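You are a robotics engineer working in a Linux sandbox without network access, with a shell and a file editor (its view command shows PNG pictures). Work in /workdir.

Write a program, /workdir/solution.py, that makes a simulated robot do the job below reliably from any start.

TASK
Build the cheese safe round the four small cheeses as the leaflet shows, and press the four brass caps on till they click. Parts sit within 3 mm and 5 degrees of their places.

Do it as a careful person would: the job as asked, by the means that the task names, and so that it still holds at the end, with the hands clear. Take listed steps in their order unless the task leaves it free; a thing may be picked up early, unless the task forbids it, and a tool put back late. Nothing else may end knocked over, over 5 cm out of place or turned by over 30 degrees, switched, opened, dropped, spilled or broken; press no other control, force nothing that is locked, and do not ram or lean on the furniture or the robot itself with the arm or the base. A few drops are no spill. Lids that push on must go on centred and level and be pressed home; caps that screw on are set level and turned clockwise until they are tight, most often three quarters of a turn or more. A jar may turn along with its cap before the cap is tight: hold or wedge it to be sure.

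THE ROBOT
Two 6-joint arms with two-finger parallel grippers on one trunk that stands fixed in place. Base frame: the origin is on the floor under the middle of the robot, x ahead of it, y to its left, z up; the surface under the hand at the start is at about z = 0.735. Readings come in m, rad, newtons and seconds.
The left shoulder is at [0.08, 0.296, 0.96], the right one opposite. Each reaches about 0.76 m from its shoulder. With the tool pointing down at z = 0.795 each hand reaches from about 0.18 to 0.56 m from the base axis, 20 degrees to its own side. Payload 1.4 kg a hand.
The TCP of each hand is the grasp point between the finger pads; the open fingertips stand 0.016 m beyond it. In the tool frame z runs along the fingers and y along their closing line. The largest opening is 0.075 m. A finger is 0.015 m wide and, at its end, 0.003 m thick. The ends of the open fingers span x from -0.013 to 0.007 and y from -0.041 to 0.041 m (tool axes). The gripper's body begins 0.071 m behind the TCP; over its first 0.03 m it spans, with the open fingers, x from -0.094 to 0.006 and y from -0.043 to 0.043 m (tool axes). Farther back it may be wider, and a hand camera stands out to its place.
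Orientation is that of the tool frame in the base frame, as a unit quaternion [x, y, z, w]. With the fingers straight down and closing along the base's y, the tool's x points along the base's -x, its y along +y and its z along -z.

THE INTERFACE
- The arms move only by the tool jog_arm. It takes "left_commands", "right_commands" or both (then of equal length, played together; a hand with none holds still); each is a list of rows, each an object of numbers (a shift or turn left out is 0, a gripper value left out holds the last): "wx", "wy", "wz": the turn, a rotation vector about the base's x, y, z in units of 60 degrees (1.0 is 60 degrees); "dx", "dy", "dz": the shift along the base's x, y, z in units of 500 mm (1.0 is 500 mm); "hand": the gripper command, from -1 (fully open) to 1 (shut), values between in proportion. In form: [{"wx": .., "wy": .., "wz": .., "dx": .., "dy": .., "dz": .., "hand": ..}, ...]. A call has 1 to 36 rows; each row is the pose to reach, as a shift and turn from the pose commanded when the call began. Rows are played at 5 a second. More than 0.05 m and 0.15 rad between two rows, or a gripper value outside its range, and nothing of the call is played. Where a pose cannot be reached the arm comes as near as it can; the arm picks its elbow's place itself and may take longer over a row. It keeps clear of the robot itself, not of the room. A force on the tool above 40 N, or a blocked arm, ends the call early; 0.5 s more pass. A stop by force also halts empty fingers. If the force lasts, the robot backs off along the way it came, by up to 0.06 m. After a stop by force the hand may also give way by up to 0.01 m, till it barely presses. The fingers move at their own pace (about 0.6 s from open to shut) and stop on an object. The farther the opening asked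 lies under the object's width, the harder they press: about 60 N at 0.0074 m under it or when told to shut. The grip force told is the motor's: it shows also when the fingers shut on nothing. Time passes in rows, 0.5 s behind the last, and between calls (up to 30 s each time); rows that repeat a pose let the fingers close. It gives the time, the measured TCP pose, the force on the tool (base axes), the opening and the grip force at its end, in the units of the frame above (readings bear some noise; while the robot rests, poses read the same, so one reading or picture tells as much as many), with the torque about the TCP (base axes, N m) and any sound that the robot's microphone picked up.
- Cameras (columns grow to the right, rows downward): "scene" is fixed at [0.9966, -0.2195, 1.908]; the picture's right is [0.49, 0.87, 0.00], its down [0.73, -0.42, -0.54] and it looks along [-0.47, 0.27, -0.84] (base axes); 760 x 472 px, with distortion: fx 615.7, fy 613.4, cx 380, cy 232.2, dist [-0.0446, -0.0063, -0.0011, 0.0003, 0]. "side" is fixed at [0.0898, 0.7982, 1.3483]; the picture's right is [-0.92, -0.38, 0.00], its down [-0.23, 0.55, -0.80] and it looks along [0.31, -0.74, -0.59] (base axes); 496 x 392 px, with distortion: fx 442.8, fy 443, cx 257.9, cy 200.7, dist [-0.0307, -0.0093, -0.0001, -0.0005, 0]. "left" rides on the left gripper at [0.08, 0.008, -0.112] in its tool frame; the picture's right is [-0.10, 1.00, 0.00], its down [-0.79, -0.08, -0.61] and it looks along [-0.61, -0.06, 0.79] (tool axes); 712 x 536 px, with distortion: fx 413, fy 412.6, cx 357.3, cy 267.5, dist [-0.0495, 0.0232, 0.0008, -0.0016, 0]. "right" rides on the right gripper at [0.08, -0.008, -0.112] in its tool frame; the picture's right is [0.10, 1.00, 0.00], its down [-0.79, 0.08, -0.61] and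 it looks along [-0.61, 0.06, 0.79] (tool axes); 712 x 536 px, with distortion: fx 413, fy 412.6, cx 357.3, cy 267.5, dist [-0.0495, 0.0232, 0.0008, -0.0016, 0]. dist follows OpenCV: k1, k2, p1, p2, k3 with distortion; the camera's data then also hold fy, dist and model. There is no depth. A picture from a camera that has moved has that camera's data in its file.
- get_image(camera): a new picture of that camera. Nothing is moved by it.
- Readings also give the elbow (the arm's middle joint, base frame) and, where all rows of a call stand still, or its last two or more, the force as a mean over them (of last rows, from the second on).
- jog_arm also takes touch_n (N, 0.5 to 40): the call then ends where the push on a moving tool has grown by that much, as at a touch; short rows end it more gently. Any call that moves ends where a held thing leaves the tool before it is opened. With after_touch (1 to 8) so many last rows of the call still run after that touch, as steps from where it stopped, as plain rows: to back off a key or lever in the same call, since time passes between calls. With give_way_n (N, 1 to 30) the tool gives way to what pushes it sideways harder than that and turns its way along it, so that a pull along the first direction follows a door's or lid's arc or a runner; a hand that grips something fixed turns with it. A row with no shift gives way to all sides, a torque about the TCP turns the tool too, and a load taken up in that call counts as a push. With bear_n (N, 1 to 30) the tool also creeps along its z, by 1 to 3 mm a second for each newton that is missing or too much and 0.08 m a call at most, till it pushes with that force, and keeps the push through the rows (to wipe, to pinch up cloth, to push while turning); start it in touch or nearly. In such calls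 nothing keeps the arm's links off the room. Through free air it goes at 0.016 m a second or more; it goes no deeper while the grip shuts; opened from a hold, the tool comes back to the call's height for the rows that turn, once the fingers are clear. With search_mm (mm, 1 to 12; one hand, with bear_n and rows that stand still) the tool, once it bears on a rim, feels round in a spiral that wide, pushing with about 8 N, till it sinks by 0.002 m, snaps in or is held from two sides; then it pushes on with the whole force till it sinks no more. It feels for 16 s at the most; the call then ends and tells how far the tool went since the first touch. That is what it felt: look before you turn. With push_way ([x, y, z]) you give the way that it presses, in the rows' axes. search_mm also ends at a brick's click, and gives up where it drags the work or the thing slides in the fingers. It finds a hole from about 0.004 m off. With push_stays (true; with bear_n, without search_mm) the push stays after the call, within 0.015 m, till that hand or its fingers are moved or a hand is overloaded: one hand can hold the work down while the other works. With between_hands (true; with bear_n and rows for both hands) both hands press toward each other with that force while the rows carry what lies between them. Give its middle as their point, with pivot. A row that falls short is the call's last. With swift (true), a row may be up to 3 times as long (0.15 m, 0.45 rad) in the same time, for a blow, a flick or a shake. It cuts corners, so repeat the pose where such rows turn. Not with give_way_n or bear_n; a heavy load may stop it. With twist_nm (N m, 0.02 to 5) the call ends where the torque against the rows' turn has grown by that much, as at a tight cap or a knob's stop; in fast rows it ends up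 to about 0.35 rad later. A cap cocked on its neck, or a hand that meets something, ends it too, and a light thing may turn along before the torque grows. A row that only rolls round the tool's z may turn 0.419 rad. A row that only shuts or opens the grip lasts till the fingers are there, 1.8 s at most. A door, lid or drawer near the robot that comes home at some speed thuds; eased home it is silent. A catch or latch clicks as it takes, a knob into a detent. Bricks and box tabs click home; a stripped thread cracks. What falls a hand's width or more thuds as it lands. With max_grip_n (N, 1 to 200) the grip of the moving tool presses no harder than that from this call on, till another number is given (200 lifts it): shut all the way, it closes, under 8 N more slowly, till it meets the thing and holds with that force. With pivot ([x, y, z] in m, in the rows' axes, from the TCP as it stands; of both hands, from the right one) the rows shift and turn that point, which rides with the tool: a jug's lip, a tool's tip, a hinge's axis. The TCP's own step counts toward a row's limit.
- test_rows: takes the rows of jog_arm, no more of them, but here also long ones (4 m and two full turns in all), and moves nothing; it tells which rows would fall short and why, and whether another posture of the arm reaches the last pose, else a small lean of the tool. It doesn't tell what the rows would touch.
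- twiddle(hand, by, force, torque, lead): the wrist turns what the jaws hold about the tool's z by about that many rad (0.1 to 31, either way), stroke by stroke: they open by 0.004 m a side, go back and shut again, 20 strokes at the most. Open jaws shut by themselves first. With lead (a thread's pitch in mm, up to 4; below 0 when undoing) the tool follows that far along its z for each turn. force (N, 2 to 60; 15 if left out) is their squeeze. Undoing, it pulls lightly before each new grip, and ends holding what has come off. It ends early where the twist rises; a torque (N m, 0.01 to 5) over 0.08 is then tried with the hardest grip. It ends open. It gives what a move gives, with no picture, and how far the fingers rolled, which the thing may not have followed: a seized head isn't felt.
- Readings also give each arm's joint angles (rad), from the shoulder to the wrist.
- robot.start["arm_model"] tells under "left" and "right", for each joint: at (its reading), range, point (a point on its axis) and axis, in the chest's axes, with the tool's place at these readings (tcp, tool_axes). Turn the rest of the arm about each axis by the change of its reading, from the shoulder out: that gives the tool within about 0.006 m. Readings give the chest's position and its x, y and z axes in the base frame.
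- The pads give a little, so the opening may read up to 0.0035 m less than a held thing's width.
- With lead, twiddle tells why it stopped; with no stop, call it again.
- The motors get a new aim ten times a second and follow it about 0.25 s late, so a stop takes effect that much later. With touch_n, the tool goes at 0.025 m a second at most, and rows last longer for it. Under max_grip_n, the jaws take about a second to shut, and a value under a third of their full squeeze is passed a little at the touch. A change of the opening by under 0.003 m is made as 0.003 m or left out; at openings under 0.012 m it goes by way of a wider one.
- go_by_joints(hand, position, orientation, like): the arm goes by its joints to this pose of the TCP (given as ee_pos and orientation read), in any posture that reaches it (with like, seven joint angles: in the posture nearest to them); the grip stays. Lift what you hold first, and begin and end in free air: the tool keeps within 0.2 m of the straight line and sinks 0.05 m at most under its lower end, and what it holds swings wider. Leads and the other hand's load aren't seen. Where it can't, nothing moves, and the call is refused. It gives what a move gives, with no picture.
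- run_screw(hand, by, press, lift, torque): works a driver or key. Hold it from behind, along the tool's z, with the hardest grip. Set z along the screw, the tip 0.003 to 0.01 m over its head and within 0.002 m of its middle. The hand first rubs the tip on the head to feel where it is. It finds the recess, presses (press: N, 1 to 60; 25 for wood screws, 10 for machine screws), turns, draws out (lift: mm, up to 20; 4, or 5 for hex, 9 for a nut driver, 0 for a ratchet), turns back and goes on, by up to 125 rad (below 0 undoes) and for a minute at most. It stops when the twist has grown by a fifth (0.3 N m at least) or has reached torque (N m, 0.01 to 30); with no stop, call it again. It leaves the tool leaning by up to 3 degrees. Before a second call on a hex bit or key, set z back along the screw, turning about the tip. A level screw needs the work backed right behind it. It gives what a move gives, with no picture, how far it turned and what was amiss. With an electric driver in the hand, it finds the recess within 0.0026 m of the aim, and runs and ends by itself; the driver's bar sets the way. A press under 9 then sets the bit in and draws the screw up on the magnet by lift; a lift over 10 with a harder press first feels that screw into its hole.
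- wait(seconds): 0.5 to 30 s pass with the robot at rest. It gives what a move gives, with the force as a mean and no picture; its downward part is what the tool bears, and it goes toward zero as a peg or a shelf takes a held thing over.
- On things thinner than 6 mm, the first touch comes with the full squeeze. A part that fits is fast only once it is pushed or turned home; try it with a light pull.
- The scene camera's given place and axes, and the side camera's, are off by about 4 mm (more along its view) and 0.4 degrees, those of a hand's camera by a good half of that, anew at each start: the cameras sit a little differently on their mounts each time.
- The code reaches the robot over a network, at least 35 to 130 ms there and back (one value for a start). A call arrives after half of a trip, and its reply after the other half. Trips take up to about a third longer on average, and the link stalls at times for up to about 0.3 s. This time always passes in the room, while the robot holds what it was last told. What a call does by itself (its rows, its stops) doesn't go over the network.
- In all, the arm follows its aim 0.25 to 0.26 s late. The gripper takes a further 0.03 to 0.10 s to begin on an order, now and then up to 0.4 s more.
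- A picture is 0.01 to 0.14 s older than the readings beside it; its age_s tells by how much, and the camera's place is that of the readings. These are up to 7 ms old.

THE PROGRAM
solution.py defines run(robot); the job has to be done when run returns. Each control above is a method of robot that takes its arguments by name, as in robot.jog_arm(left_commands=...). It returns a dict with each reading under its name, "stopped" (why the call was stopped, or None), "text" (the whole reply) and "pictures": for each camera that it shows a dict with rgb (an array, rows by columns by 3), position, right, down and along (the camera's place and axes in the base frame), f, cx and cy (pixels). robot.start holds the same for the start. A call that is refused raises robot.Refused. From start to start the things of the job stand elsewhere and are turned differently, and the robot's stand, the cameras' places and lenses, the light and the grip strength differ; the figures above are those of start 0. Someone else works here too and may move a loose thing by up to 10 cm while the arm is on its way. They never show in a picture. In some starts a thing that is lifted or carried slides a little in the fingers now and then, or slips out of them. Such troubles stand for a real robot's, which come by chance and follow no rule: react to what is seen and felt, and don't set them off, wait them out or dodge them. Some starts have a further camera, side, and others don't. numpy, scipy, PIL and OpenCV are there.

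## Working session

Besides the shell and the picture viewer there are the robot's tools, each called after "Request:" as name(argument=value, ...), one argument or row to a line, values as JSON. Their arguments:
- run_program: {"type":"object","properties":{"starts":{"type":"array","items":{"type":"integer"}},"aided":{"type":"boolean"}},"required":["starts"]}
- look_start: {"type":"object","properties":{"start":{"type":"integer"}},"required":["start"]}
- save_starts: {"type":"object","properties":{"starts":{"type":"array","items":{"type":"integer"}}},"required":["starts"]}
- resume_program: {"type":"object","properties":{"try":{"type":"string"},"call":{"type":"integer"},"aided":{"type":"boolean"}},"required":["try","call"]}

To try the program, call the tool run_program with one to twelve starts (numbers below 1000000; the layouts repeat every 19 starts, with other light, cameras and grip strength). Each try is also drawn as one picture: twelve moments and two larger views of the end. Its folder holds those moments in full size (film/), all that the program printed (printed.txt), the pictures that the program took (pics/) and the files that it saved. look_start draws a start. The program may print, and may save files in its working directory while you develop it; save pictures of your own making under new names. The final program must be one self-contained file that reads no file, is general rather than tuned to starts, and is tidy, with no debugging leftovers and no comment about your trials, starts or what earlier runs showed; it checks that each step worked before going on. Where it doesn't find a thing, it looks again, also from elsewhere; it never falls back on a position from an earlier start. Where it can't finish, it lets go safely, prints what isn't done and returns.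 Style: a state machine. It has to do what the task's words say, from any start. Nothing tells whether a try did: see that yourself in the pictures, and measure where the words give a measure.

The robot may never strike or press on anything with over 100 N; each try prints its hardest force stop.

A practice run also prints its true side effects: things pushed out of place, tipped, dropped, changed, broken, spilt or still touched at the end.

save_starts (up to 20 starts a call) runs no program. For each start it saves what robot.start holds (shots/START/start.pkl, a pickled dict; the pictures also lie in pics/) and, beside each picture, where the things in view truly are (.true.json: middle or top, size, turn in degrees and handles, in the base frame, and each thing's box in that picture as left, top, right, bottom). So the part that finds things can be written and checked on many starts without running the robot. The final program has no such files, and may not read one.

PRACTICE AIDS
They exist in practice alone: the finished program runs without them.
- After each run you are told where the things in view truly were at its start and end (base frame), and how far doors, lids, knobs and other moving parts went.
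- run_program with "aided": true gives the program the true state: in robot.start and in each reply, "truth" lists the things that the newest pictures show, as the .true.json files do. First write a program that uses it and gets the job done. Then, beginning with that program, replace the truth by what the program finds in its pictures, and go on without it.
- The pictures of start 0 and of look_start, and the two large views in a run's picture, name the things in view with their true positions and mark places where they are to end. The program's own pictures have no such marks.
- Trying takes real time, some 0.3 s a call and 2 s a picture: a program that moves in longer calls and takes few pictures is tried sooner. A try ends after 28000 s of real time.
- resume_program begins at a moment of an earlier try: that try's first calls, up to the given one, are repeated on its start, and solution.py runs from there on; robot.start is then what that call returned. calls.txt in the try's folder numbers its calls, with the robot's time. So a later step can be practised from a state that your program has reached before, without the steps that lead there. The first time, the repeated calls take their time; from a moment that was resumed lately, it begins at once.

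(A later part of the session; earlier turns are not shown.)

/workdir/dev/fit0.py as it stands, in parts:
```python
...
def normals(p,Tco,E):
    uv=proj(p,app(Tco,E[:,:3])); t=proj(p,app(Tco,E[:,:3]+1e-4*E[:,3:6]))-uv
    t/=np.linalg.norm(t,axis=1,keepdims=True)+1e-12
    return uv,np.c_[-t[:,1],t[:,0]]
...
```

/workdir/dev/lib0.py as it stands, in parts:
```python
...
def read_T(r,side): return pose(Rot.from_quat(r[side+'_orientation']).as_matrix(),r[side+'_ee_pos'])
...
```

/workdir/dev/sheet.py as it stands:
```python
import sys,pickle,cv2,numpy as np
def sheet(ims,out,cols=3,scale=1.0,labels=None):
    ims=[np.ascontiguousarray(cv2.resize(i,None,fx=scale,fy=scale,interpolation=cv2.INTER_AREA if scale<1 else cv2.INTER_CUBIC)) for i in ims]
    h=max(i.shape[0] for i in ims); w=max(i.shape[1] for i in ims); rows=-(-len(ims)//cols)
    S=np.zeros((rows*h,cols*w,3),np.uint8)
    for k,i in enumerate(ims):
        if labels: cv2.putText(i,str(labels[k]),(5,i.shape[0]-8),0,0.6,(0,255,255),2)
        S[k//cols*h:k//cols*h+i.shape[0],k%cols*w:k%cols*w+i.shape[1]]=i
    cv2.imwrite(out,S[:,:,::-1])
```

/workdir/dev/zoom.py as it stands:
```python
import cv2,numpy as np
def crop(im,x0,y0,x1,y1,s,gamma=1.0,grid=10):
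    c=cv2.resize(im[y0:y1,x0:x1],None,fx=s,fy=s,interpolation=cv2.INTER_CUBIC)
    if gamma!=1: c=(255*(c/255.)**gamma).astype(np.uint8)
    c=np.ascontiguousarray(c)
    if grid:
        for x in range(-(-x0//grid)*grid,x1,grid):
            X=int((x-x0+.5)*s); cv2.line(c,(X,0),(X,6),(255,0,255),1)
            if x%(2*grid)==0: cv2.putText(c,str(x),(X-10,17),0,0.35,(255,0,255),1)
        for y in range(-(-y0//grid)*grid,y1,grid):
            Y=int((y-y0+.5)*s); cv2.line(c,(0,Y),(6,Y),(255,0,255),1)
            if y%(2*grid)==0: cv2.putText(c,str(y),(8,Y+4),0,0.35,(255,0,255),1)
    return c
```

Request:
run_program(
  starts=[0,1,10],
  aided=true,
)

```text
start 0: the program ran to its end; ended at 344 s after 175 calls; force stops 0; side effects: none; picture: runs/005_start0/film.png
truly, at the start (base frame, m): marble base middle [0.436, 0.126, 0.749], turned -87.0 degrees; grooved post middle [0.52, 0.434, 0.815], turned -74.0 degrees; grooved post middle [0.534, 0.384, 0.815], turned -74.0 degrees; grooved post middle [0.549, 0.334, 0.815], turned -74.0 degrees; grooved post middle [0.563, 0.285, 0.815], turned -74.0 degrees; slatted rack middle [0.519, -0.046, 0.759], turned 92.0 degrees; small round cheese middle [0.248, 0.254, 0.753], turned -24.0 degrees; small round cheese middle [0.248, 0.171, 0.752], turned 14.0 degrees; small round cheese middle [0.29, 0.104, 0.756], turned 52.0 degrees; small round cheese middle [0.279, 0.021, 0.756], turned 78.0 degrees; mesh panel middle [0.283, 0.387, 0.794], turned -90.0 degrees; mesh panel middle [0.333, 0.387, 0.794], turned -90.0 degrees; mesh panel middle [0.383, 0.387, 0.794], turned -90.0 degrees; mesh panel middle [0.433, 0.387, 0.794], turned -90.0 degrees; green roof middle [0.335, -0.116, 0.759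], turned -97.0 degrees; brass acorn cap middle [0.529, -0.157, 0.744], turned 120.0 degrees
truly, at the end (base frame, m): marble base middle [0.436, 0.126, 0.749], turned -87.0 degrees; grooved post middle [0.52, 0.434, 0.815], turned -74.0 degrees; grooved post middle [0.534, 0.384, 0.815], turned -74.0 degrees; grooved post middle [0.549, 0.334, 0.815], turned -74.0 degrees; grooved post middle [0.563, 0.285, 0.815], turned -74.0 degrees; slatted rack middle [0.519, -0.046, 0.759], turned 92.0 degrees; small round cheese middle [0.248, 0.254, 0.753], turned -24.0 degrees; small round cheese middle [0.248, 0.171, 0.752], turned 14.0 degrees; small round cheese middle [0.29, 0.104, 0.756], turned 52.0 degrees; small round cheese middle [0.279, 0.021, 0.756], turned 78.0 degrees; mesh panel middle [0.283, 0.387, 0.794], turned -90.0 degrees; mesh panel middle [0.333, 0.387, 0.794], turned -90.0 degrees; mesh panel middle [0.383, 0.387, 0.794], turned -90.0 degrees; mesh panel middle [0.433, 0.387, 0.794], turned -90.0 degrees; green roof middle [0.335, -0.116, 0.759], turned -97.0 degrees; brass acorn cap middle [0.529, -0.157, 0.744], turned 120.0 degrees
-0.6361  0.1107 -0.2193  0.2561  0.4255  0.2903]
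left [0, 0, -0.008] [-1.1361  0.4107 -1.0193  0.4458  0.2224  0.1741]
left [0, 0.008, 0] [ 0.0639 -0.2893 -0.2193  0.0265  0.0234 -0.0422]
left [0, -0.008, 0] [ 0.7639 -0.7893  1.0807  0.0885 -0.1241 -0.0291]
left [0.008, 0, 0] [ 2.6639 -0.3893  0.4807  0.2359 -0.0621 -0.0061]
left [-0.008, 0, 0] [-1.9361  0.2107  0.0807  0.1919  0.0902 -0.1239]
left [0, 0, 0.008] [-1.3117  0.0356  1.1301 -0.1673  0.1361  0.24  ]
left [0, 0, -0.008] [-0.3117 -0.4644 -0.8699 -0.2954 -0.0811  0.1947]
left [0, 0.008, 0] [-0.5117  0.5356 -0.0699 -0.2845 -0.0639  0.0822]
left [0, -0.008, 0] [-0.9117 -2.5644 -2.0699 -0.0175  0.3878  0.0602]
left [0.008, 0, 0] [ 0.3883  0.3356 -1.8699  0.092   0.4753  0.2008]
left [-0.008, 0, 0] [-1.7117 -1.4644  1.0301 -0.2768  0.0486  0.0994]
left [0, 0, 0.008] [ 0.2691  0.1486 -2.343  -0.054   0.1377 -0.0959]
left [0, 0, -0.008] [ 0.5691  0.9486 -3.343   0.0031  0.2243  0.0209]
left [0, 0.008, 0] [-0.0309  0.9486  0.357  -0.25   -0.1438 -0.1635]
left [0, -0.008, 0] [-0.2309 -1.9514 -0.943   0.0756 -0.0363 -0.0521]
left [0.008, 0, 0] [ 1.6691 -0.1514 -1.443   0.1196  0.1453 -0.1089]
left [-0.008, 0, 0] [-1.1309 -1.0514  1.457  -0.0554 -0.2828 -0.025 ]
right [0, 0, 0.008] [-0.0115 -0.3823  3.1    -0.057  -0.2759 -0.0696]
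right [0, 0, -0.008] [-0.5115 -0.6823 -1.3    -0.0759  0.0234 -0.1145]
right [0, 0.008, 0] [-1.3115  0.2177 -1.7    -0.0463  0.2792  0.1082]
right [0, -0.008, 0] [-0.3115 -1.5823  0.      0.048   0.1106 -0.1671]
right [0.008, 0, 0] [-0.5115 -1.4823 -4.4     0.1826  0.7529 -0.0416]
right [-0.008, 0, 0] [-1.4115 -0.7823  2.4     0.054  -0.452  -0.1328]
right [0, 0, 0.008] [ 0.3909 -0.4407 -1.9245 -0.5662  0.2531  0.2234]
right [0, 0, -0.008] [-0.3091  1.0593 -2.7245 -0.4638  0.1611  0.2994]
right [0, 0.008, 0] [ 0.9909  1.8593 -0.7245 -0.0905  0.1078  0.066 ]
right [0, -0.008, 0] [-0.1091 -1.2407  0.6755  0.0227 -0.1122  0.0125]
right [0.008, 0, 0] [ 0.7909 -0.3407 -2.3245 -0.1931  0.1998 -0.0099]
right [-0.008, 0, 0] [-2.3091  1.0593 -0.1245  0.0642  0.1316  0.0794]
right [0, 0, 0.008] [-0.2308  0.2768  3.0503  0.3601 -0.2054  0.1212]
right [0, 0, -0.008] [-1.5308 -0.1232 -1.1497  0.1673  0.0668  0.1903]
right [0, 0.008, 0] [-0.4308  1.5768 -1.5497 -0.0705  0.0355  0.0465]
right [0, -0.008, 0] [-0.4308 -2.4232  0.4503 -0.0127 -0.2068 -0.0019]
right [0.008, 0, 0] [ 0.4692 -0.7232 -2.6497 -0.2323  0.3297 -0.0182]
right [-0.008, 0, 0] [-2.0308  0.6768  1.2503  0.2263 -0.2886  0.0903]

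start 1: the program ran to its end; ended at 346 s after 173 calls; force stops 0; side effects: none; picture: runs/005_start1/film.png
truly, at the start (base frame, m): marble base middle [0.435, 0.042, 0.749], turned -91.0 degrees; grooved post middle [0.526, 0.342, 0.815], turned -91.0 degrees; grooved post middle [0.525, 0.29, 0.815], turned -91.0 degrees; grooved post middle [0.524, 0.238, 0.815], turned -91.0 degrees; grooved post middle [0.523, 0.186, 0.815], turned -91.0 degrees; slatted rack middle [0.505, -0.149, 0.759], turned -95.0 degrees; small round cheese middle [0.283, 0.152, 0.756], turned 168.0 degrees; small round cheese middle [0.264, 0.089, 0.756], turned -21.0 degrees; small round cheese middle [0.262, 0.019, 0.756], turned 49.0 degrees; small round cheese middle [0.261, -0.051, 0.756], turned 119.0 degrees; mesh panel middle [0.299, 0.28, 0.794], turned -91.0 degrees; mesh panel middle [0.348, 0.279, 0.794], turned -91.0 degrees; mesh panel middle [0.398, 0.277, 0.794], turned -91.0 degrees; mesh panel middle [0.448, 0.276, 0.794], turned -91.0 degrees; green roof middle [0.325, -0.205, 0.759], turned -92.0 degrees; brass acorn cap middle [0.58, -0.053, 0.744], turned 95.0 degrees
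truly, at the end (base frame, m): marble base middle [0.435, 0.042, 0.749], turned -91.0 degrees; grooved post middle [0.526, 0.342, 0.815], turned -91.0 degrees; grooved post middle [0.525, 0.29, 0.815], turned -91.0 degrees; grooved post middle [0.524, 0.238, 0.815], turned -91.0 degrees; grooved post middle [0.523, 0.186, 0.815], turned -91.0 degrees; slatted rack middle [0.505, -0.149, 0.759], turned -95.0 degrees; small round cheese middle [0.283, 0.152, 0.756], turned 168.0 degrees; small round cheese middle [0.264, 0.089, 0.756], turned -21.0 degrees; small round cheese middle [0.262, 0.019, 0.756], turned 49.0 degrees; small round cheese middle [0.261, -0.051, 0.756], turned 119.0 degrees; mesh panel middle [0.299, 0.28, 0.794], turned -91.0 degrees; mesh panel middle [0.348, 0.279, 0.794], turned -91.0 degrees; mesh panel middle [0.398, 0.277, 0.794], turned -91.0 degrees; mesh panel middle [0.448, 0.276, 0.794], turned -91.0 degrees; green roof middle [0.325, -0.205, 0.759], turned -92.0 degrees; brass acorn cap middle [0.58, -0.053, 0.744], turned 95.0 degrees
-1.6497  0.1139  2.6213 -0.1045 -0.0096  0.0334]
left [0, 0, -0.008] [-0.2497 -0.5861 -0.1787 -0.1167 -0.0406  0.1738]
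left [0, 0.008, 0] [ 0.5503 -0.1861  2.5213 -0.3928 -0.3641  0.1972]
left [0, -0.008, 0] [-1.9497 -1.6861 -2.8787  0.3858  0.3804  0.0531]
left [0.008, 0, 0] [ 0.7503  0.7139 -2.7787  0.438   0.5111  0.1911]
left [-0.008, 0, 0] [-2.6497  0.1139  1.7213 -0.0951 -0.0312  0.0667]
left [0, 0, 0.008] [-0.3265  1.0129 -0.4072  0.3368  0.2467  0.2276]
left [0, 0, -0.008] [ 0.0735  0.5129 -2.4072  0.2403  0.1894  0.2415]
left [0, 0.008, 0] [ 0.1735  2.4129 -1.8072  0.1884  0.2525  0.0685]
left [0, -0.008, 0] [-0.4265 -0.8871 -1.7072  0.1884  0.2525  0.0685]
left [0.008, 0, 0] [-0.7265  1.9129 -5.7072  0.3004  0.7467  0.1227]
left [-0.008, 0, 0] [-0.6265  1.6129  0.4928  0.0128 -0.3482  0.2585]
left [0, 0, 0.008] [-1.1028 -1.1891  3.2073 -0.0869 -0.3624 -0.5411]
left [0, 0, -0.008] [-0.6028 -0.9891 -0.9927 -0.1303  0.1116 -0.4475]
left [0, 0.008, 0] [-0.7028  1.4109 -1.0927 -0.0527  0.2087 -0.1786]
left [0, -0.008, 0] [-0.1028 -0.2891 -0.5927  0.1416  0.0027  0.0954]
left [0.008, 0, 0] [ 0.3972  0.2109 -2.6927  0.2205  0.374   0.0815]
left [-0.008, 0, 0] [-0.7028  0.0109 -0.3927  0.1808 -0.0068  0.0027]
right [0, 0, 0.008] [ 1.4791  0.0783  3.054  -0.2038 -0.8131 -0.1605]
right [0, 0, -0.008] [-1.1209 -1.4217 -4.146  -0.3153  0.5266 -0.2321]
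right [0, 0.008, 0] [-0.8209  0.6783 -2.946  -0.3153  0.5266 -0.2321]
right [0, -0.008, 0] [-0.6209 -1.0217 -1.946   0.0728  0.4218 -0.0437]
right [0.008, 0, 0] [ 0.7791 -0.4217 -2.146   0.077   0.2786  0.0084]
right [-0.008, 0, 0] [-0.2209 -0.4217  0.654   0.1441 -0.1671 -0.1692]
right [0, 0, 0.008] [ 1.1403  0.2047  2.0182 -0.0411 -0.284   0.0652]
right [0, 0, -0.008] [-2.4597 -0.5953 -3.8818 -0.202   0.3541  0.16  ]
right [0, 0.008, 0] [ 0.3403  2.1047 -0.8818 -0.0823 -0.0155 -0.0046]
right [0, -0.008, 0] [-1.3597 -0.6953 -0.7818 -0.125   0.2331  0.0336]
right [0.008, 0, 0] [-0.6597 -1.1953 -1.9818 -0.2004  0.3738  0.0519]
right [-0.008, 0, 0] [-1.5597  0.0047  0.5182  0.0684 -0.2967 -0.0412]
right [0, 0, 0.008] [ 0.5605  0.3488  3.6157 -0.2323 -0.5117  0.4473]
right [0, 0, -0.008] [-0.5395  0.2488 -0.4843 -0.2899 -0.139   0.4233]
right [0, 0.008, 0] [ 0.5605  1.1488  0.4157 -0.2535 -0.3317  0.1437]
right [0, -0.008, 0] [-0.6395 -2.4512 -0.4843 -0.2657  0.1642  0.1214]
right [0.008, 0, 0] [-0.7395 -1.1512 -3.4843 -0.396   0.644   0.2445]
right [-0.008, 0, 0] [-0.2395 -0.1512  2.3157 -0.0559 -0.5795  0.0459]

start 10: the program ran to its end; ended at 349 s after 174 calls; force stops 0; side effects: none; picture: runs/005_start10/film.png
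truly, at the start (base frame, m): marble base middle [0.432, 0.037, 0.749], turned -95.0 degrees; grooved post middle [0.527, 0.359, 0.815], turned -88.0 degrees; grooved post middle [0.528, 0.307, 0.815], turned -88.0 degrees; grooved post middle [0.53, 0.255, 0.815], turned -88.0 degrees; grooved post middle [0.532, 0.203, 0.815], turned -88.0 degrees; slatted rack middle [0.513, -0.167, 0.759], turned -95.0 degrees; small round cheese middle [0.351, 0.173, 0.748], turned -6.0 degrees; small round cheese middle [0.28, 0.082, 0.756], turned -20.0 degrees; small round cheese middle [0.28, 0.012, 0.756], turned 50.0 degrees; small round cheese middle [0.28, -0.058, 0.756], turned 120.0 degrees; mesh panel middle [0.283, 0.287, 0.794], turned -90.0 degrees; mesh panel middle [0.333, 0.287, 0.794], turned -90.0 degrees; mesh panel middle [0.383, 0.287, 0.794], turned -90.0 degrees; mesh panel middle [0.433, 0.287, 0.794], turned -90.0 degrees; green roof middle [0.35, -0.19, 0.759], turned -90.0 degrees; brass acorn cap middle [0.228, -0.127, 0.744], turned -156.0 degrees
truly, at the end (base frame, m): marble base middle [0.432, 0.037, 0.749], turned -95.0 degrees; grooved post middle [0.527, 0.359, 0.815], turned -88.0 degrees; grooved post middle [0.528, 0.307, 0.815], turned -88.0 degrees; grooved post middle [0.53, 0.255, 0.815], turned -88.0 degrees; grooved post middle [0.532, 0.203, 0.815], turned -88.0 degrees; slatted rack middle [0.513, -0.167, 0.759], turned -95.0 degrees; small round cheese middle [0.351, 0.173, 0.748], turned -6.0 degrees; small round cheese middle [0.28, 0.082, 0.756], turned -20.0 degrees; small round cheese middle [0.28, 0.012, 0.756], turned 50.0 degrees; small round cheese middle [0.28, -0.058, 0.756], turned 120.0 degrees; mesh panel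 middle [0.283, 0.287, 0.794], turned -90.0 degrees; mesh panel middle [0.333, 0.287, 0.794], turned -90.0 degrees; mesh panel middle [0.383, 0.287, 0.794], turned -90.0 degrees; mesh panel middle [0.433, 0.287, 0.794], turned -90.0 degrees; green roof middle [0.35, -0.19, 0.759], turned -90.0 degrees; brass acorn cap middle [0.228, -0.127, 0.744], turned -156.0 degrees
-0.1497 -0.2861  1.9213 -0.083  -0.0001 -0.0737]
left [0, 0, -0.008] [ 0.3503 -0.0861 -0.0787 -0.083  -0.0001 -0.0737]
left [0, 0.008, 0] [ 1.0503  0.9139  2.6213 -0.2761 -0.2049  0.0141]
left [0, -0.008, 0] [-0.7497 -0.5861 -3.7787  0.396   0.5068 -0.1517]
left [0.008, 0, 0] [ 0.7503  0.4139 -3.0787  0.3526  0.4875  0.0626]
left [-0.008, 0, 0] [-1.3497  0.2139  1.7213 -0.083  -0.0001 -0.0737]
left [0, 0, 0.008] [-1.0265  0.1129  0.9928  0.2723 -0.0414  0.3901]
left [0, 0, -0.008] [-0.8265  0.2129 -1.5072  0.2723 -0.0414  0.3901]
left [0, 0.008, 0] [-0.7265  2.1129 -1.3072  0.235   0.2226  0.3953]
left [0, -0.008, 0] [ 0.0735 -1.4871 -1.2072  0.2403  0.1894  0.2415]
left [0.008, 0, 0] [-0.0265  1.1129 -4.7072  0.4287  0.5731  0.2576]
left [-0.008, 0, 0] [-0.4265  0.6129  0.7928  0.1567 -0.0848  0.4616]
left [0, 0, 0.008] [-0.1322  1.0674  2.9099 -0.1381 -0.0427  0.2513]
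left [0, 0, -0.008] [-0.4322  1.0674 -0.5901 -0.0422  0.0128  0.2466]
left [0, 0.008, 0] [-0.8322  1.4674  0.0099 -0.1024  0.0803  0.1222]
left [0, -0.008, 0] [ 0.7678 -1.8326  1.5099 -0.0637 -0.2004  0.0324]
left [0.008, 0, 0] [ 0.2678  1.4674 -3.6901  0.1756  0.5231  0.1424]
left [-0.008, 0, 0] [-0.5322  0.4674  1.3099 -0.032  -0.2633  0.2124]
right [0, 0, 0.008] [ 0.2791  0.2783  1.954  -0.1096 -0.0671  0.0616]
right [0, 0, -0.008] [-1.8209 -0.1217 -4.546  -0.2349  0.8333  0.053 ]
right [0, 0.008, 0] [-0.2209  1.1783 -2.146  -0.0703  0.4174 -0.099 ]
right [0, -0.008, 0] [-0.4209 -0.5217 -1.446   0.077   0.2786  0.0084]
right [0.008, 0, 0] [-0.0209 -0.4217 -1.346   0.1026  0.3241 -0.0892]
right [-0.008, 0, 0] [-0.5209  0.0783  1.854   0.216  -0.1827 -0.046 ]
right [0, 0, 0.008] [ 0.8403  0.2047  2.5182 -0.2572 -0.2188  0.0621]
right [0, 0, -0.008] [-1.0597 -0.4953 -4.0818 -0.5441  0.4732  0.0799]
right [0, 0.008, 0] [ 1.2403  0.5047 -1.3818 -0.4391 -0.0256 -0.0292]
right [0, -0.008, 0] [-0.8597 -1.2953 -1.6818 -0.233   0.2658  0.032 ]
right [0.008, 0, 0] [ 0.2403 -0.5953 -2.1818 -0.3395  0.3183 -0.0775]
right [-0.008, 0, 0] [-0.6597 -0.8953  0.5182 -0.0181 -0.2459 -0.1835]
right [0, 0, 0.008] [ 0.2605  0.3488  2.5157 -0.3338 -0.3571  0.3762]
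right [0, 0, -0.008] [-1.3395 -0.1512 -2.8843 -0.237   0.1171  0.3396]
right [0, 0.008, 0] [ 0.8605  1.8488 -0.5843 -0.2082 -0.2085  0.1454]
right [0, -0.008, 0] [-0.8395 -2.1512 -1.8843 -0.2581  0.2966  0.036 ]
right [0.008, 0, 0] [ 0.4605 -1.8512 -3.8843 -0.3233  0.5365  0.0975]
right [-0.008, 0, 0] [ 0.4605 -0.1512  1.4157 -0.0339 -0.4704  0.0694]
```

```bash
cd /workdir; cat > src/00_head.py <<'EOF'
"""Build the little cheese safe: rack, cheeses, posts, panels, roof and caps, in the leaflet's order."""
import itertools

import cv2
import numpy as np
from scipy.spatial import ConvexHull
from scipy.spatial.transform import Rotation

MM = 0.001
DEG = np.pi / 180
UP = np.array([0.0, 0.0, 1.0])
SIDES = ("left", "right")
TABLE = 0.735

EOF
cat > src/10_math.py <<'EOF'

# ---------------------------------------------------------------- rigid motions
# A pose is a 4 x 4 matrix. A small change of one is six numbers: a shift, then a turn.

def unit(v):
    v = np.asarray(v, float)
    return v / (np.linalg.norm(v, axis=-1, keepdims=True) + 1e-12)


def rot(v):
    return cv2.Rodrigues(np.asarray(v, float))[0]


def rotvec(R):
    return Rotation.from_matrix(R).as_rotvec()


def rx(a):
    return rot([a, 0, 0])


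def ry(a):
    return rot([0, a, 0])


def rz(a):
    return rot([0, 0, a])


def pose(R=None, p=(0, 0, 0)):
    T = np.eye(4)
    if R is not None:
        T[:3, :3] = R
    T[:3, 3] = p
    return T


def shift(x, y, z):
    return pose(None, (x, y, z))


def moved(T, d):
    return pose(T[:3, :3], T[:3, 3] + d)


def inv(T):
    return pose(T[:3, :3].T, -T[:3, :3].T @ T[:3, 3])


def apply(T, P):
    return np.asarray(P) @ T[:3, :3].T + T[:3, 3]


def step_pose(d):
    return pose(rot(d[3:]), d[:3])


def pose_step(T):
    return np.r_[T[:3, 3], rotvec(T[:3, :3])]


def adjoint(T):
    """Carries a small change from the axes of T into the axes that T is given in."""
    R, (x, y, z) = T[:3, :3], T[:3, 3]
    A = np.zeros((6, 6))
    A[:3, :3] = A[3:, 3:] = R
    A[:3, 3:] = np.array([[0, -z, y], [z, 0, -x], [-y, x, 0]]) @ R
    return A


def spread(shifts, turns):
    """Covariance of a pose from its standard deviations in mm and degrees."""
    return np.diag(np.r_[np.ones(3) * shifts * MM, np.ones(3) * turns * DEG] ** 2)


def heading(v):
    return np.arctan2(v[1], v[0])


def wrap(a, period=2 * np.pi):
    return (a + period / 2) % period - period / 2


def lean(T):
    """Angle between the z axis of a pose and the vertical."""
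    return np.arccos(np.clip(T[2, 2], -1, 1))

EOF
cat > src/20_solids.py <<'EOF'

# ---------------------------------------------------------------- solids and edges

class Solid:
    """A convex body, kept as its corners and the planes of its faces."""

    def __init__(self, corners):
        self.corners = np.asarray(corners, float)
        planes = np.unique(np.round(ConvexHull(self.corners).equations, 6), axis=0)
        self.normals, self.offsets = planes[:, :3], planes[:, 3]
        self.middle = (self.corners.min(0) + self.corners.max(0)) / 2
        self.radius = np.linalg.norm(self.corners - self.middle, axis=1).max()

    def gap(self, P):
        """How far points lie outside (never more than truly); negative inside."""
        return (P @ self.normals.T + self.offsets).max(-1)

    def hides(self, eye, P, margin):
        """Which points have this body, grown by margin, between them and the eye."""
        start = self.normals @ eye + self.offsets - margin
        rate = (P - eye) @ self.normals.T
        t = -start / np.where(np.abs(rate) < 1e-12, 1e-12, rate)
        enter = np.where(rate < 0, t, 0).max(1)
        return enter < np.minimum(np.where(rate >= 0, t, 1).min(1), 1)


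def box(x, y, z):
    """A block from three ranges in mm; a single number is a half width about zero."""
    ranges = [(-v, v) if np.isscalar(v) else v for v in (x, y, z)]
    return Solid(np.array(list(itertools.product(*ranges))) * MM)


def drum(*rings, at=(0, 0), sides=12):
    """A turned body from (radius, height) pairs in mm."""
    a = np.arange(sides) * 2 * np.pi / sides
    return Solid(np.array([(at[0] + r * np.cos(t), at[1] + r * np.sin(t), z) for r, z in rings for t in a]) * MM)


# An edge sample is one row: its place, the edge's direction, the way into the face that it bounds,
# that face's normal (zero for an outline that is seen from all round) and the cue that it shows in.
AT, ALONG, INWARD, FACING, CUE = slice(0, 3), slice(3, 6), slice(6, 9), slice(9, 12), 12
WHITE, GREEN, LIGHT, BRASS, DARK, ANY = range(6)


def samples(P, along, inward, facing, cue):
    P = np.atleast_2d(P)
    parts = [np.broadcast_to(v, P.shape) for v in (P, unit(along), unit(inward), facing)]
    return np.c_[np.hstack(parts), np.full(len(P), cue)]


def line(a, b, inward, facing, cue, pitch=5.0):
    """Samples along a straight edge, given in mm."""
    a, b = np.array(a, float), np.array(b, float)
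    length = np.linalg.norm(b - a)
    end = min(0.25, 2.0 / length)
    t = np.linspace(end, 1 - end, max(2, int(length / pitch)))[:, None]
    return samples((a + (b - a) * t) * MM, b - a, inward, facing, cue)


CORNERS = np.array([(1, 1), (-1, 1), (-1, -1), (1, -1)])


def oblong(half_x, half_y, z, cue, at=(0, 0), hole=False, pitch=5.0):
    """Samples round a level rectangle that faces up, or round a hole in such a face."""
    K = np.c_[CORNERS * (half_x, half_y) + at, np.full(4, z)]
    return np.vstack([line(a, b, np.cross(UP, b - a) * (-1 if hole else 1), UP, cue, pitch)
                      for a, b in zip(K, np.roll(K, -1, 0))])


def circle(radius, z, cue, at=(0, 0), hole=False, count=16, facing=UP):
    a = (np.arange(count) + 0.5) * 2 * np.pi / count
    out = np.c_[np.cos(a), np.sin(a), 0 * a]
    return samples((out * radius + (*at, z)) * MM, np.cross(UP, out), out if hole else -out, facing, cue)

EOF
cat > src/30_camera.py <<'EOF'

# ---------------------------------------------------------------- pictures

class Picture:
    """One picture with its lens, and the cue maps in which the parts' edges are sought."""

    def __init__(self, camera, data):
        self.camera = camera
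        self.rgb = np.asarray(data["rgb"], np.float32)
        self.focal = np.array([data["f"], data.get("fy", data["f"])])
        self.centre = np.array([data["cx"], data["cy"]])
        self.dist = np.asarray(data.get("dist", np.zeros(5)), float)
        self.size = np.array(self.rgb.shape[1::-1])
        u, _, v = np.linalg.svd(np.array([data["right"], data["down"], data["along"]]).T)
        self.given = pose(u @ v, data["position"])
        self.maps = {}

    def project(self, P):
        xy = P[..., :2] / np.maximum(P[..., 2:], 1e-3)
        x, y = xy[..., 0], xy[..., 1]
        k1, k2, p1, p2 = self.dist[:4]
        r = np.minimum(x * x + y * y, 1.6)
        gain = 1 + r * (k1 + k2 * r)
        bent = np.stack([x * gain + 2 * p1 * x * y + p2 * (r + 2 * x * x),
                         y * gain + 2 * p2 * x * y + p1 * (r + 2 * y * y)], -1)
        return bent * self.focal + self.centre

    def rays(self, uv):
        K = np.array([[self.focal[0], 0, self.centre[0]], [0, self.focal[1], self.centre[1]], [0, 0, 1]])
        xy = cv2.undistortPoints(np.asarray(uv, float).reshape(-1, 1, 2), K, self.dist).reshape(-1, 2)
        return np.c_[xy, np.ones(len(xy))]

    def shows(self, P, border=4):
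        uv = self.project(P)
        return (P[..., 2] > 0.02) & np.all((uv > border) & (uv < self.size - 1 - border), -1)

    def cues(self, blur):
        """Maps in which a part stands out by about one from what is round it."""
        if blur not in self.maps:
            if blur == 0:
                r, g, b = cv2.split(np.log(cv2.GaussianBlur(self.rgb, (0, 0), 0.7) + 12))
                light = (r + g + b) / 3
                self.maps[0] = np.stack([b / 0.45, (g - r) / 0.3, light / 0.25,
                                         (0.3 * r + 0.7 * g - b) / 0.35, -light / 0.5, light / 0.2])
            else:
                self.maps[blur] = np.stack([cv2.GaussianBlur(m, (0, 0), blur) for m in self.cues(0)])
        return self.maps[blur]


def pick(image, uv):
    uv = uv.astype(np.float32)
    return cv2.remap(image, uv[..., 0], uv[..., 1], cv2.INTER_LINEAR, borderMode=cv2.BORDER_REPLICATE)


def contrast(maps, cue, inside, outside):
    """How well the cue maps step down from the inside points to the outside ones; edges run along axis 1."""
    step = np.zeros(inside.shape[:2], np.float32)
    for c in np.unique(cue):
        own = cue == c
        d = pick(maps[c], inside[:, own]) - pick(maps[c], outside[:, own])
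        step[:, own] = np.abs(d) * 0.7 if c == ANY else d
    return np.clip(step, -0.4, 1)

EOF
cat > src/40_fit.py <<'EOF'

# ---------------------------------------------------------------- fitting a shape to a picture

class Outline:
    """Edge samples of a shape at a pose T in the camera's axes, as they fall in the picture."""

    def __init__(self, picture, edges, T):
        self.edges, self.cue = edges, edges[:, CUE].astype(int)
        P = apply(T, edges[:, AT])
        self.uv = picture.project(P)
        along = unit(picture.project(P + 1e-4 * edges[:, ALONG] @ T[:3, :3].T) - self.uv)
        normal = np.c_[-along[:, 1], along[:, 0]]
        inward = picture.project(P + 1e-4 * edges[:, INWARD] @ T[:3, :3].T) - self.uv
        self.normal = normal * np.where((normal * inward).sum(1) < 0, -1, 1)[:, None]
        n = self.normal * picture.focal / P[:, 2:]
        pull = np.c_[n, -(n * P[:, :2]).sum(1) / P[:, 2]] @ T[:3, :3]
        self.slope = np.c_[pull, np.cross(edges[:, AT], pull)]      # pixels along the normal per change of pose


def search_pose(picture, edges, T, cov, rng):
    """Coarse to fine random search for the pose, among those that cov allows, whose edges show best."""
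    edges = edges[::max(1, len(edges) // 130)]
    outline = Outline(picture, edges, T)
    root = np.linalg.cholesky(cov + np.eye(6) * 1e-14)
    slope = outline.slope @ root
    gram = slope.T @ slope / len(slope)
    reach = np.sqrt(np.trace(gram))
    if reach < 1.2:
        return T
    levels = [w for w in (12, 8, 5, 3, 2, 1.5) if w <= max(1.5, 0.6 * reach)]
    z = np.vstack([np.zeros((1, 6)), rng.normal(size=(int(np.clip(120 * reach, 300, 1800)), 6)) * 1.25])
    for width in levels + [1.5]:
        d = z @ root.T
        R = T[:3, :3] @ Rotation.from_rotvec(d[:, 3:]).as_matrix()
        P = edges[:, AT] @ R.transpose(0, 2, 1) + apply(T, d[:, :3])[:, None]
        uv = picture.project(P.astype(np.float32))
        step = contrast(picture.cues(width / 2 if width > 2 else 0), outline.cue,
                        uv + outline.normal * width, uv - outline.normal * width)
        step[np.any((uv < 1) | (uv > picture.size - 2), -1)] = 0.15
        order = np.argsort(0.006 * (z ** 2).sum(1) - step.mean(1))
        best = z[order[:24]]
        jitter = np.linalg.cholesky(np.linalg.inv(gram * (3.0 / width) ** 2 + np.eye(6) * 3))
        z = np.vstack([best, np.repeat(best, 18, 0) + rng.normal(size=(24 * 18, 6)) @ jitter.T])
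    return T @ step_pose(root @ best[0])


def find_edges(picture, outline, reach):
    """For each sample: the distance to the likeliest edge along its normal, and how clear that edge is."""
    s = np.arange(-np.ceil(reach) - 2, np.ceil(reach) + 2.1, 0.5)
    path = outline.uv + s[:, None, None] * outline.normal
    beside = np.c_[-outline.normal[:, 1], outline.normal[:, 0]]
    colour = sum(pick(picture.rgb, path + beside * k) for k in (-1.0, 0.0, 1.0)) / 3
    change = np.linalg.norm(colour[3:] + colour[2:-1] - colour[1:-2] - colour[:-3], axis=2) / 2
    middle, s = (path[1:-2] + path[2:-1]) / 2, (s[1:-2] + s[2:-1]) / 2
    clear = contrast(picture.cues(0), outline.cue, middle + 1.5 * outline.normal, middle - 1.5 * outline.normal)
    clear = np.where(outline.cue == ANY, np.maximum(clear, np.minimum(change / 25, 0.7)), clear)
    peak = np.zeros(change.shape, bool)
    peak[1:-1] = (change[1:-1] >= change[2:]) & (change[1:-1] > change[:-2]) & (change[1:-1] > 3)
    merit = peak * np.maximum(clear, 0) * np.sqrt(np.minimum(change, 30)) * np.exp(-(s[:, None] / reach) ** 2)
    k, i = np.clip(merit.argmax(0), 1, len(s) - 2), np.arange(len(outline.uv))
    a, b, c = change[k - 1, i], change[k, i], change[k + 1, i]
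    offset = s[k] + 0.5 * np.clip(0.5 * (a - c) / np.minimum(a - 2 * b + c, -1e-6), -1, 1)
    return offset, np.where(merit[k, i] > 0, np.clip((clear[k, i] - 0.1) / 0.5, 0, 1), 0)


class Fit:
    """What a picture tells of a pose: information and evidence about its change from the expected one."""

    def __init__(self, picture, visible, expected, cov, rng, noise=0.35):
        self.T, self.share, self.count, self.surprise = expected, 0.0, 0, 0.0
        edges = visible(expected)
        if len(edges) < 8:
            return
        T = search_pose(picture, edges, expected, cov, rng)
        prior = np.linalg.inv(cov + np.eye(6) * 1e-14)
        for turn, reach in enumerate((3.5, 2.5, 2.0, 1.5)):
            if turn < 2:
                edges = visible(T)
                if len(edges) < 8:
                    return
            outline = Outline(picture, edges, T)
            offset, clear = find_edges(picture, outline, reach)
            now = pose_step(inv(expected) @ T)
            wanted = offset + outline.slope @ now
            for _ in range(4):
                miss = wanted - outline.slope @ now
                weight = clear / (1 + (miss / (0.4 * reach)) ** 2) ** 2
                weight /= noise ** 2 * (3 + weight.sum() / 25)       # neighbouring samples share their errors
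                self.information = outline.slope.T @ (outline.slope * weight[:, None])
                self.evidence = outline.slope.T @ (wanted * weight)
                now = np.linalg.solve(prior + self.information, self.evidence)
            T = expected @ step_pose(now)
        self.T, self.edges = T, edges
        self.miss = wanted - outline.slope @ now
        self.found = (clear > 0.3) & (np.abs(self.miss) < 1.0)
        self.count, self.share = len(edges), self.found.mean()
        self.surprise = now @ prior @ now

EOF
cat > dev/load.py <<'EOF'
import glob,sys,pickle,os,json,time
sys.path.insert(0,'/workdir/dev')
for _f in sorted(glob.glob('/workdir/src/*.py')):
    exec(compile(open(_f).read(),_f,'exec'))
from sheet import sheet
from zoom import crop
np.set_printoptions(precision=3,suppress=True,linewidth=200)
def dots(im,uv,col,s=1,r=1):
    for u in uv:
        if abs(u).max()<3000: cv2.circle(im,tuple((((u+.5)*s-.5)*16).astype(int)),int(r*16),col,-1,cv2.LINE_AA,4)
    return im
def drawfit(pic,f,im=None,s=1):
    if im is None: im=cv2.resize(pic.rgb.astype(np.uint8),None,fx=s,fy=s,interpolation=cv2.INTER_CUBIC)
    if f.count:
        uv=pic.project(apply(f.T,f.edges[:,AT])); dots(im,uv[f.found],(0,255,0),s); dots(im,uv[~f.found],(255,0,0),s)
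    return im
EOF
cat > dev/t.py <<'EOF'
exec(open('/workdir/dev/load.py').read())
d=pickle.load(open('runs/004_start0/log.pkl','rb'))
L,R=d['L'],d['R']
print([ (i,l['tag']) for i,l in enumerate(L)][-4:])
ims=[L[5]['pic']['rgb'],L[-1]['pic']['rgb'],L[-2]['pic']['rgb'],R[6]['pic']['rgb']]
sheet([crop(i,0,170,712,536,1.4,0.5,20) for i in ims],'v/a.png',cols=2)
EOF
python3 dev/t.py
```

```text
[(23, 'g'), (24, 'g'), (25, 'shut'), (26, '20')]
```

View /workdir/v/a.png

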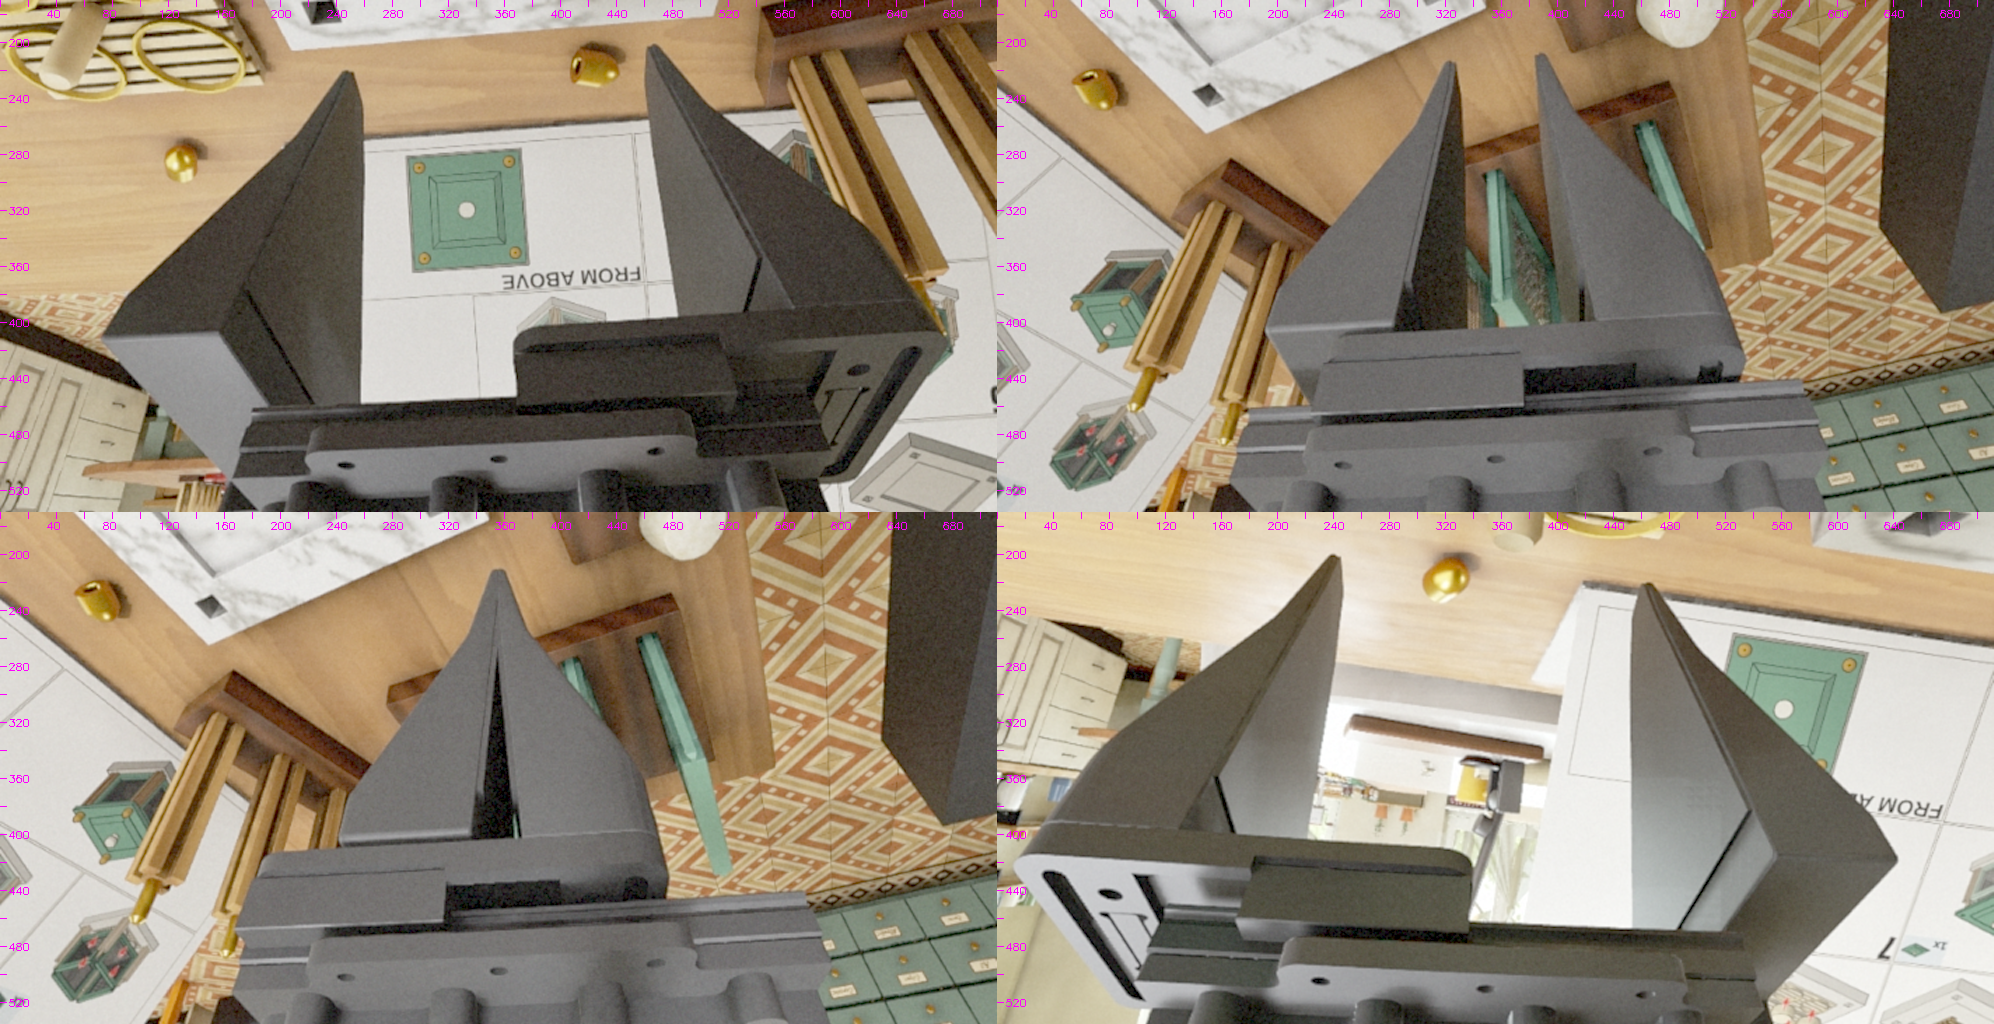

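```bash
cd /workdir; cat > dev/t.py <<'EOF'
exec(open('/workdir/dev/load.py').read())
import lib0
d=pickle.load(open('runs/004_start0/log.pkl','rb'))
L=d['L']
# nominal mount: mean of the given ones
M={}
for side in SIDES:
    Ts=[]
    for l in glob.glob('runs/005_start*/log.pkl'):
        for r in pickle.load(open(l,'rb'))[side[0].upper()]:
            Ts.append(inv(lib0.read_T(r['last'],side))@Picture(side,r['pic']).given)
    print(side,'run',np.mean(Ts,0)[:3].ravel().round(4))
    Ts=[]
    for i in range(19):
        s=pickle.load(open(f'shots/{i}/start.pkl','rb'))
        Ts.append(inv(lib0.read_T(s,side))@Picture(side,s['pictures'][side]).given)
    Ts=np.array(Ts); print(side,np.array2string(Ts.mean(0)[:3],precision=5),Ts.std(0)[:3,3]*1000)
    m=Ts.mean(0); m[:3,:3]=Rotation.from_matrix(m[:3,:3]).as_matrix(); M[side]=m
    print(np.array2string(rotvec(m[:3,:3]),precision=5))
def contour(ims):
    im=np.max([i.astype(np.float32)[...,0] for i in ims],0)
    return im
def cross(im,row,x0,x1):
    r=im[row-1:row+2].mean(0); xs=np.arange(x0,x1,1 if x1>x0 else -1); v=r[xs]; b=np.median(v[:3])
    k=np.argmax(v>b+22); hi=v[k+2:k+4].mean() if k+4<len(v) else v[-1]; t=(b+hi)/2; k=np.argmax(v>t)
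    return xs[k-1]+(xs[k]-xs[k-1])*(t-v[k-1])/(v[k]-v[k-1]+1e-6)
pic=Picture('left',L[5]['pic']); m=M['left']
def tri(u1,o1,u2,o2,s):
    a=pic.rays([u1])[0]@m[:3,:3].T; b=pic.rays([u2])[0]@m[:3,:3].T
    c1=m[:3,3]-[0,s*o1/2,0]; c2=m[:3,3]-[0,s*o2/2,0]
    t=np.linalg.lstsq(np.c_[a,-b],c2-c1,rcond=None)[0]; return (c1+a*t[0])*1000,np.linalg.norm(c1+a*t[0]-c2-b*t[1])*1000
from skimage import measure
EOF
sed -i '/skimage/d' dev/t.py; cat >> dev/t.py <<'EOF'
def cont(rgb_list,seed):
    im=np.max([cv2.GaussianBlur(i.astype(np.float32)[...,0],(0,0),0.6) for i in rgb_list],0)
    big=cv2.resize(im,None,fx=4,fy=4,interpolation=cv2.INTER_CUBIC)
    mask=(big<seed).astype(np.uint8); n,lab=cv2.connectedComponents(mask); k=lab[500*4,380*4]
    c=max(cv2.findContours((lab==k).astype(np.uint8),cv2.RETR_EXTERNAL,cv2.CHAIN_APPROX_NONE)[0],key=len)[:,0]
    return (c+.5)/4-.5
ims=[]
for o,lst,th in((75,[L[5]['pic']['rgb']],85),(20,[L[-1]['pic']['rgb']],85),(0,[L[-2]['pic']['rgb']],85)):
    c=cont(lst,th); c=c[(c[:,1]>190)&(c[:,1]<400)&(c[:,0]>60)&(c[:,0]<670)]
    r=pic.rays(c)@m[:3,:3].T; ang=np.degrees(np.arctan2(-r[:,0],r[:,2])); lat=r[:,1]/np.hypot(r[:,0],r[:,2])
    globals()['C%d'%o]=(ang,lat); ims.append(dots(lst[0].copy(),c[::8],(255,0,0)))
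sheet(ims,'v/a.png')
def at(C,a):
    l=np.sort(C[1][np.abs(C[0]-a)<0.04]); g=np.split(l,np.where(np.diff(l)>0.008)[0]+1); return np.array([x.mean() for x in g if len(x)])
for a in (30.2,30.6,31,32,33,34,35,36,38,40,42,44,46,48,50,52,54):
    A,B,C=at(C75,a),at(C20,a),at(C0,a)
    out=[]
    if len(A)>=4 and len(C)>=2:
        for s,l1,l2 in((-1,A[0],C[0]),(1,A[-1],C[-1])):
            rho=0.0375/abs(l1-l2); out+=[np.array([m[0,3]-rho*np.sin(a*DEG),m[1,3]+rho*l2,m[2,3]+rho*np.cos(a*DEG)])*1000]
        w=A[2]-A[1]; rho=0.075/w; out+=[np.array([m[0,3]-rho*np.sin(a*DEG),m[1,3]+rho*(A[2]+A[1])/2,m[2,3]+rho*np.cos(a*DEG)])*1000]
    print(a,len(A),len(B),len(C),*[o.round(1) for o in out])
print(C75[0].min(),C20[0].min(),C0[0].min())
EOF
python3 dev/t.py
```

```text
left run [-0.0969 -0.7872 -0.6091  0.0798  0.9953 -0.077  -0.0589  0.0074 -0.0005 -0.6119  0.7909 -0.1114]
left [[-0.09764 -0.78699 -0.60919  0.07954]
 [ 0.99522 -0.07742 -0.0595   0.0079 ]
 [-0.00033 -0.61209  0.79078 -0.11119]] [0.5336 0.5078 0.2258]
[-0.49668 -0.54725  1.60188]
right run [ 0.0985 -0.7868 -0.6093  0.0797  0.9951  0.0777  0.0605 -0.0076 -0.0003 -0.6123  0.7906 -0.1119]
right [[ 0.09758 -0.78686 -0.60936  0.07951]
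 [ 0.99523  0.07707  0.05985 -0.00769]
 [-0.00013 -0.61229  0.79063 -0.11199]] [0.4878 0.4535 0.1883]
[-0.53382 -0.48385  1.41534]
30.2 5 6 8 [ 8.6 -1.5 10.6] [-16.1  43.5  53.2] [ 5.2  0.  16.6]
30.6 5 6 5 [ 8.7 -1.9  8.7] [-16.1  42.5  50.5] [ 3.9 -0.  16.6]
31 5 6 5 [ 8.8 -2.1  6.5] [-25.5  49.   63.6] [ 2.7  0.  16.6]
32 5 6 4 [ 8.7 -3.   2.2] [-32.   50.8  67.3] [-0.3  0.  16.6]
33 9 6 4 [ 8.7 -3.7 -2.2] [ 33.6  26.6 -40.4] [-3.4 -0.  16.6]
34 9 6 4 [ 8.5 -4.5 -5.9] [ 28.8  31.8 -36. ] [-5.7 -0.  15.2]
35 10 4 4 [  8.8  -5.1 -10.1] [ 27.5  32.6 -36.9] [-7.6 -0.  13.3]
36 8 5 4 [  8.9  -5.9 -13.9] [ 24.7  33.6 -35.7] [-9.5  0.  11.3]
38 3 8 4
40 3 6 4
42 2 7 6
44 2 12 9
46 2 6 6
48 2 9 9
50 2 12 8
52 2 6 8
54 1 4 5
29.044614962629147 27.498610703681393 27.507220050540887
```

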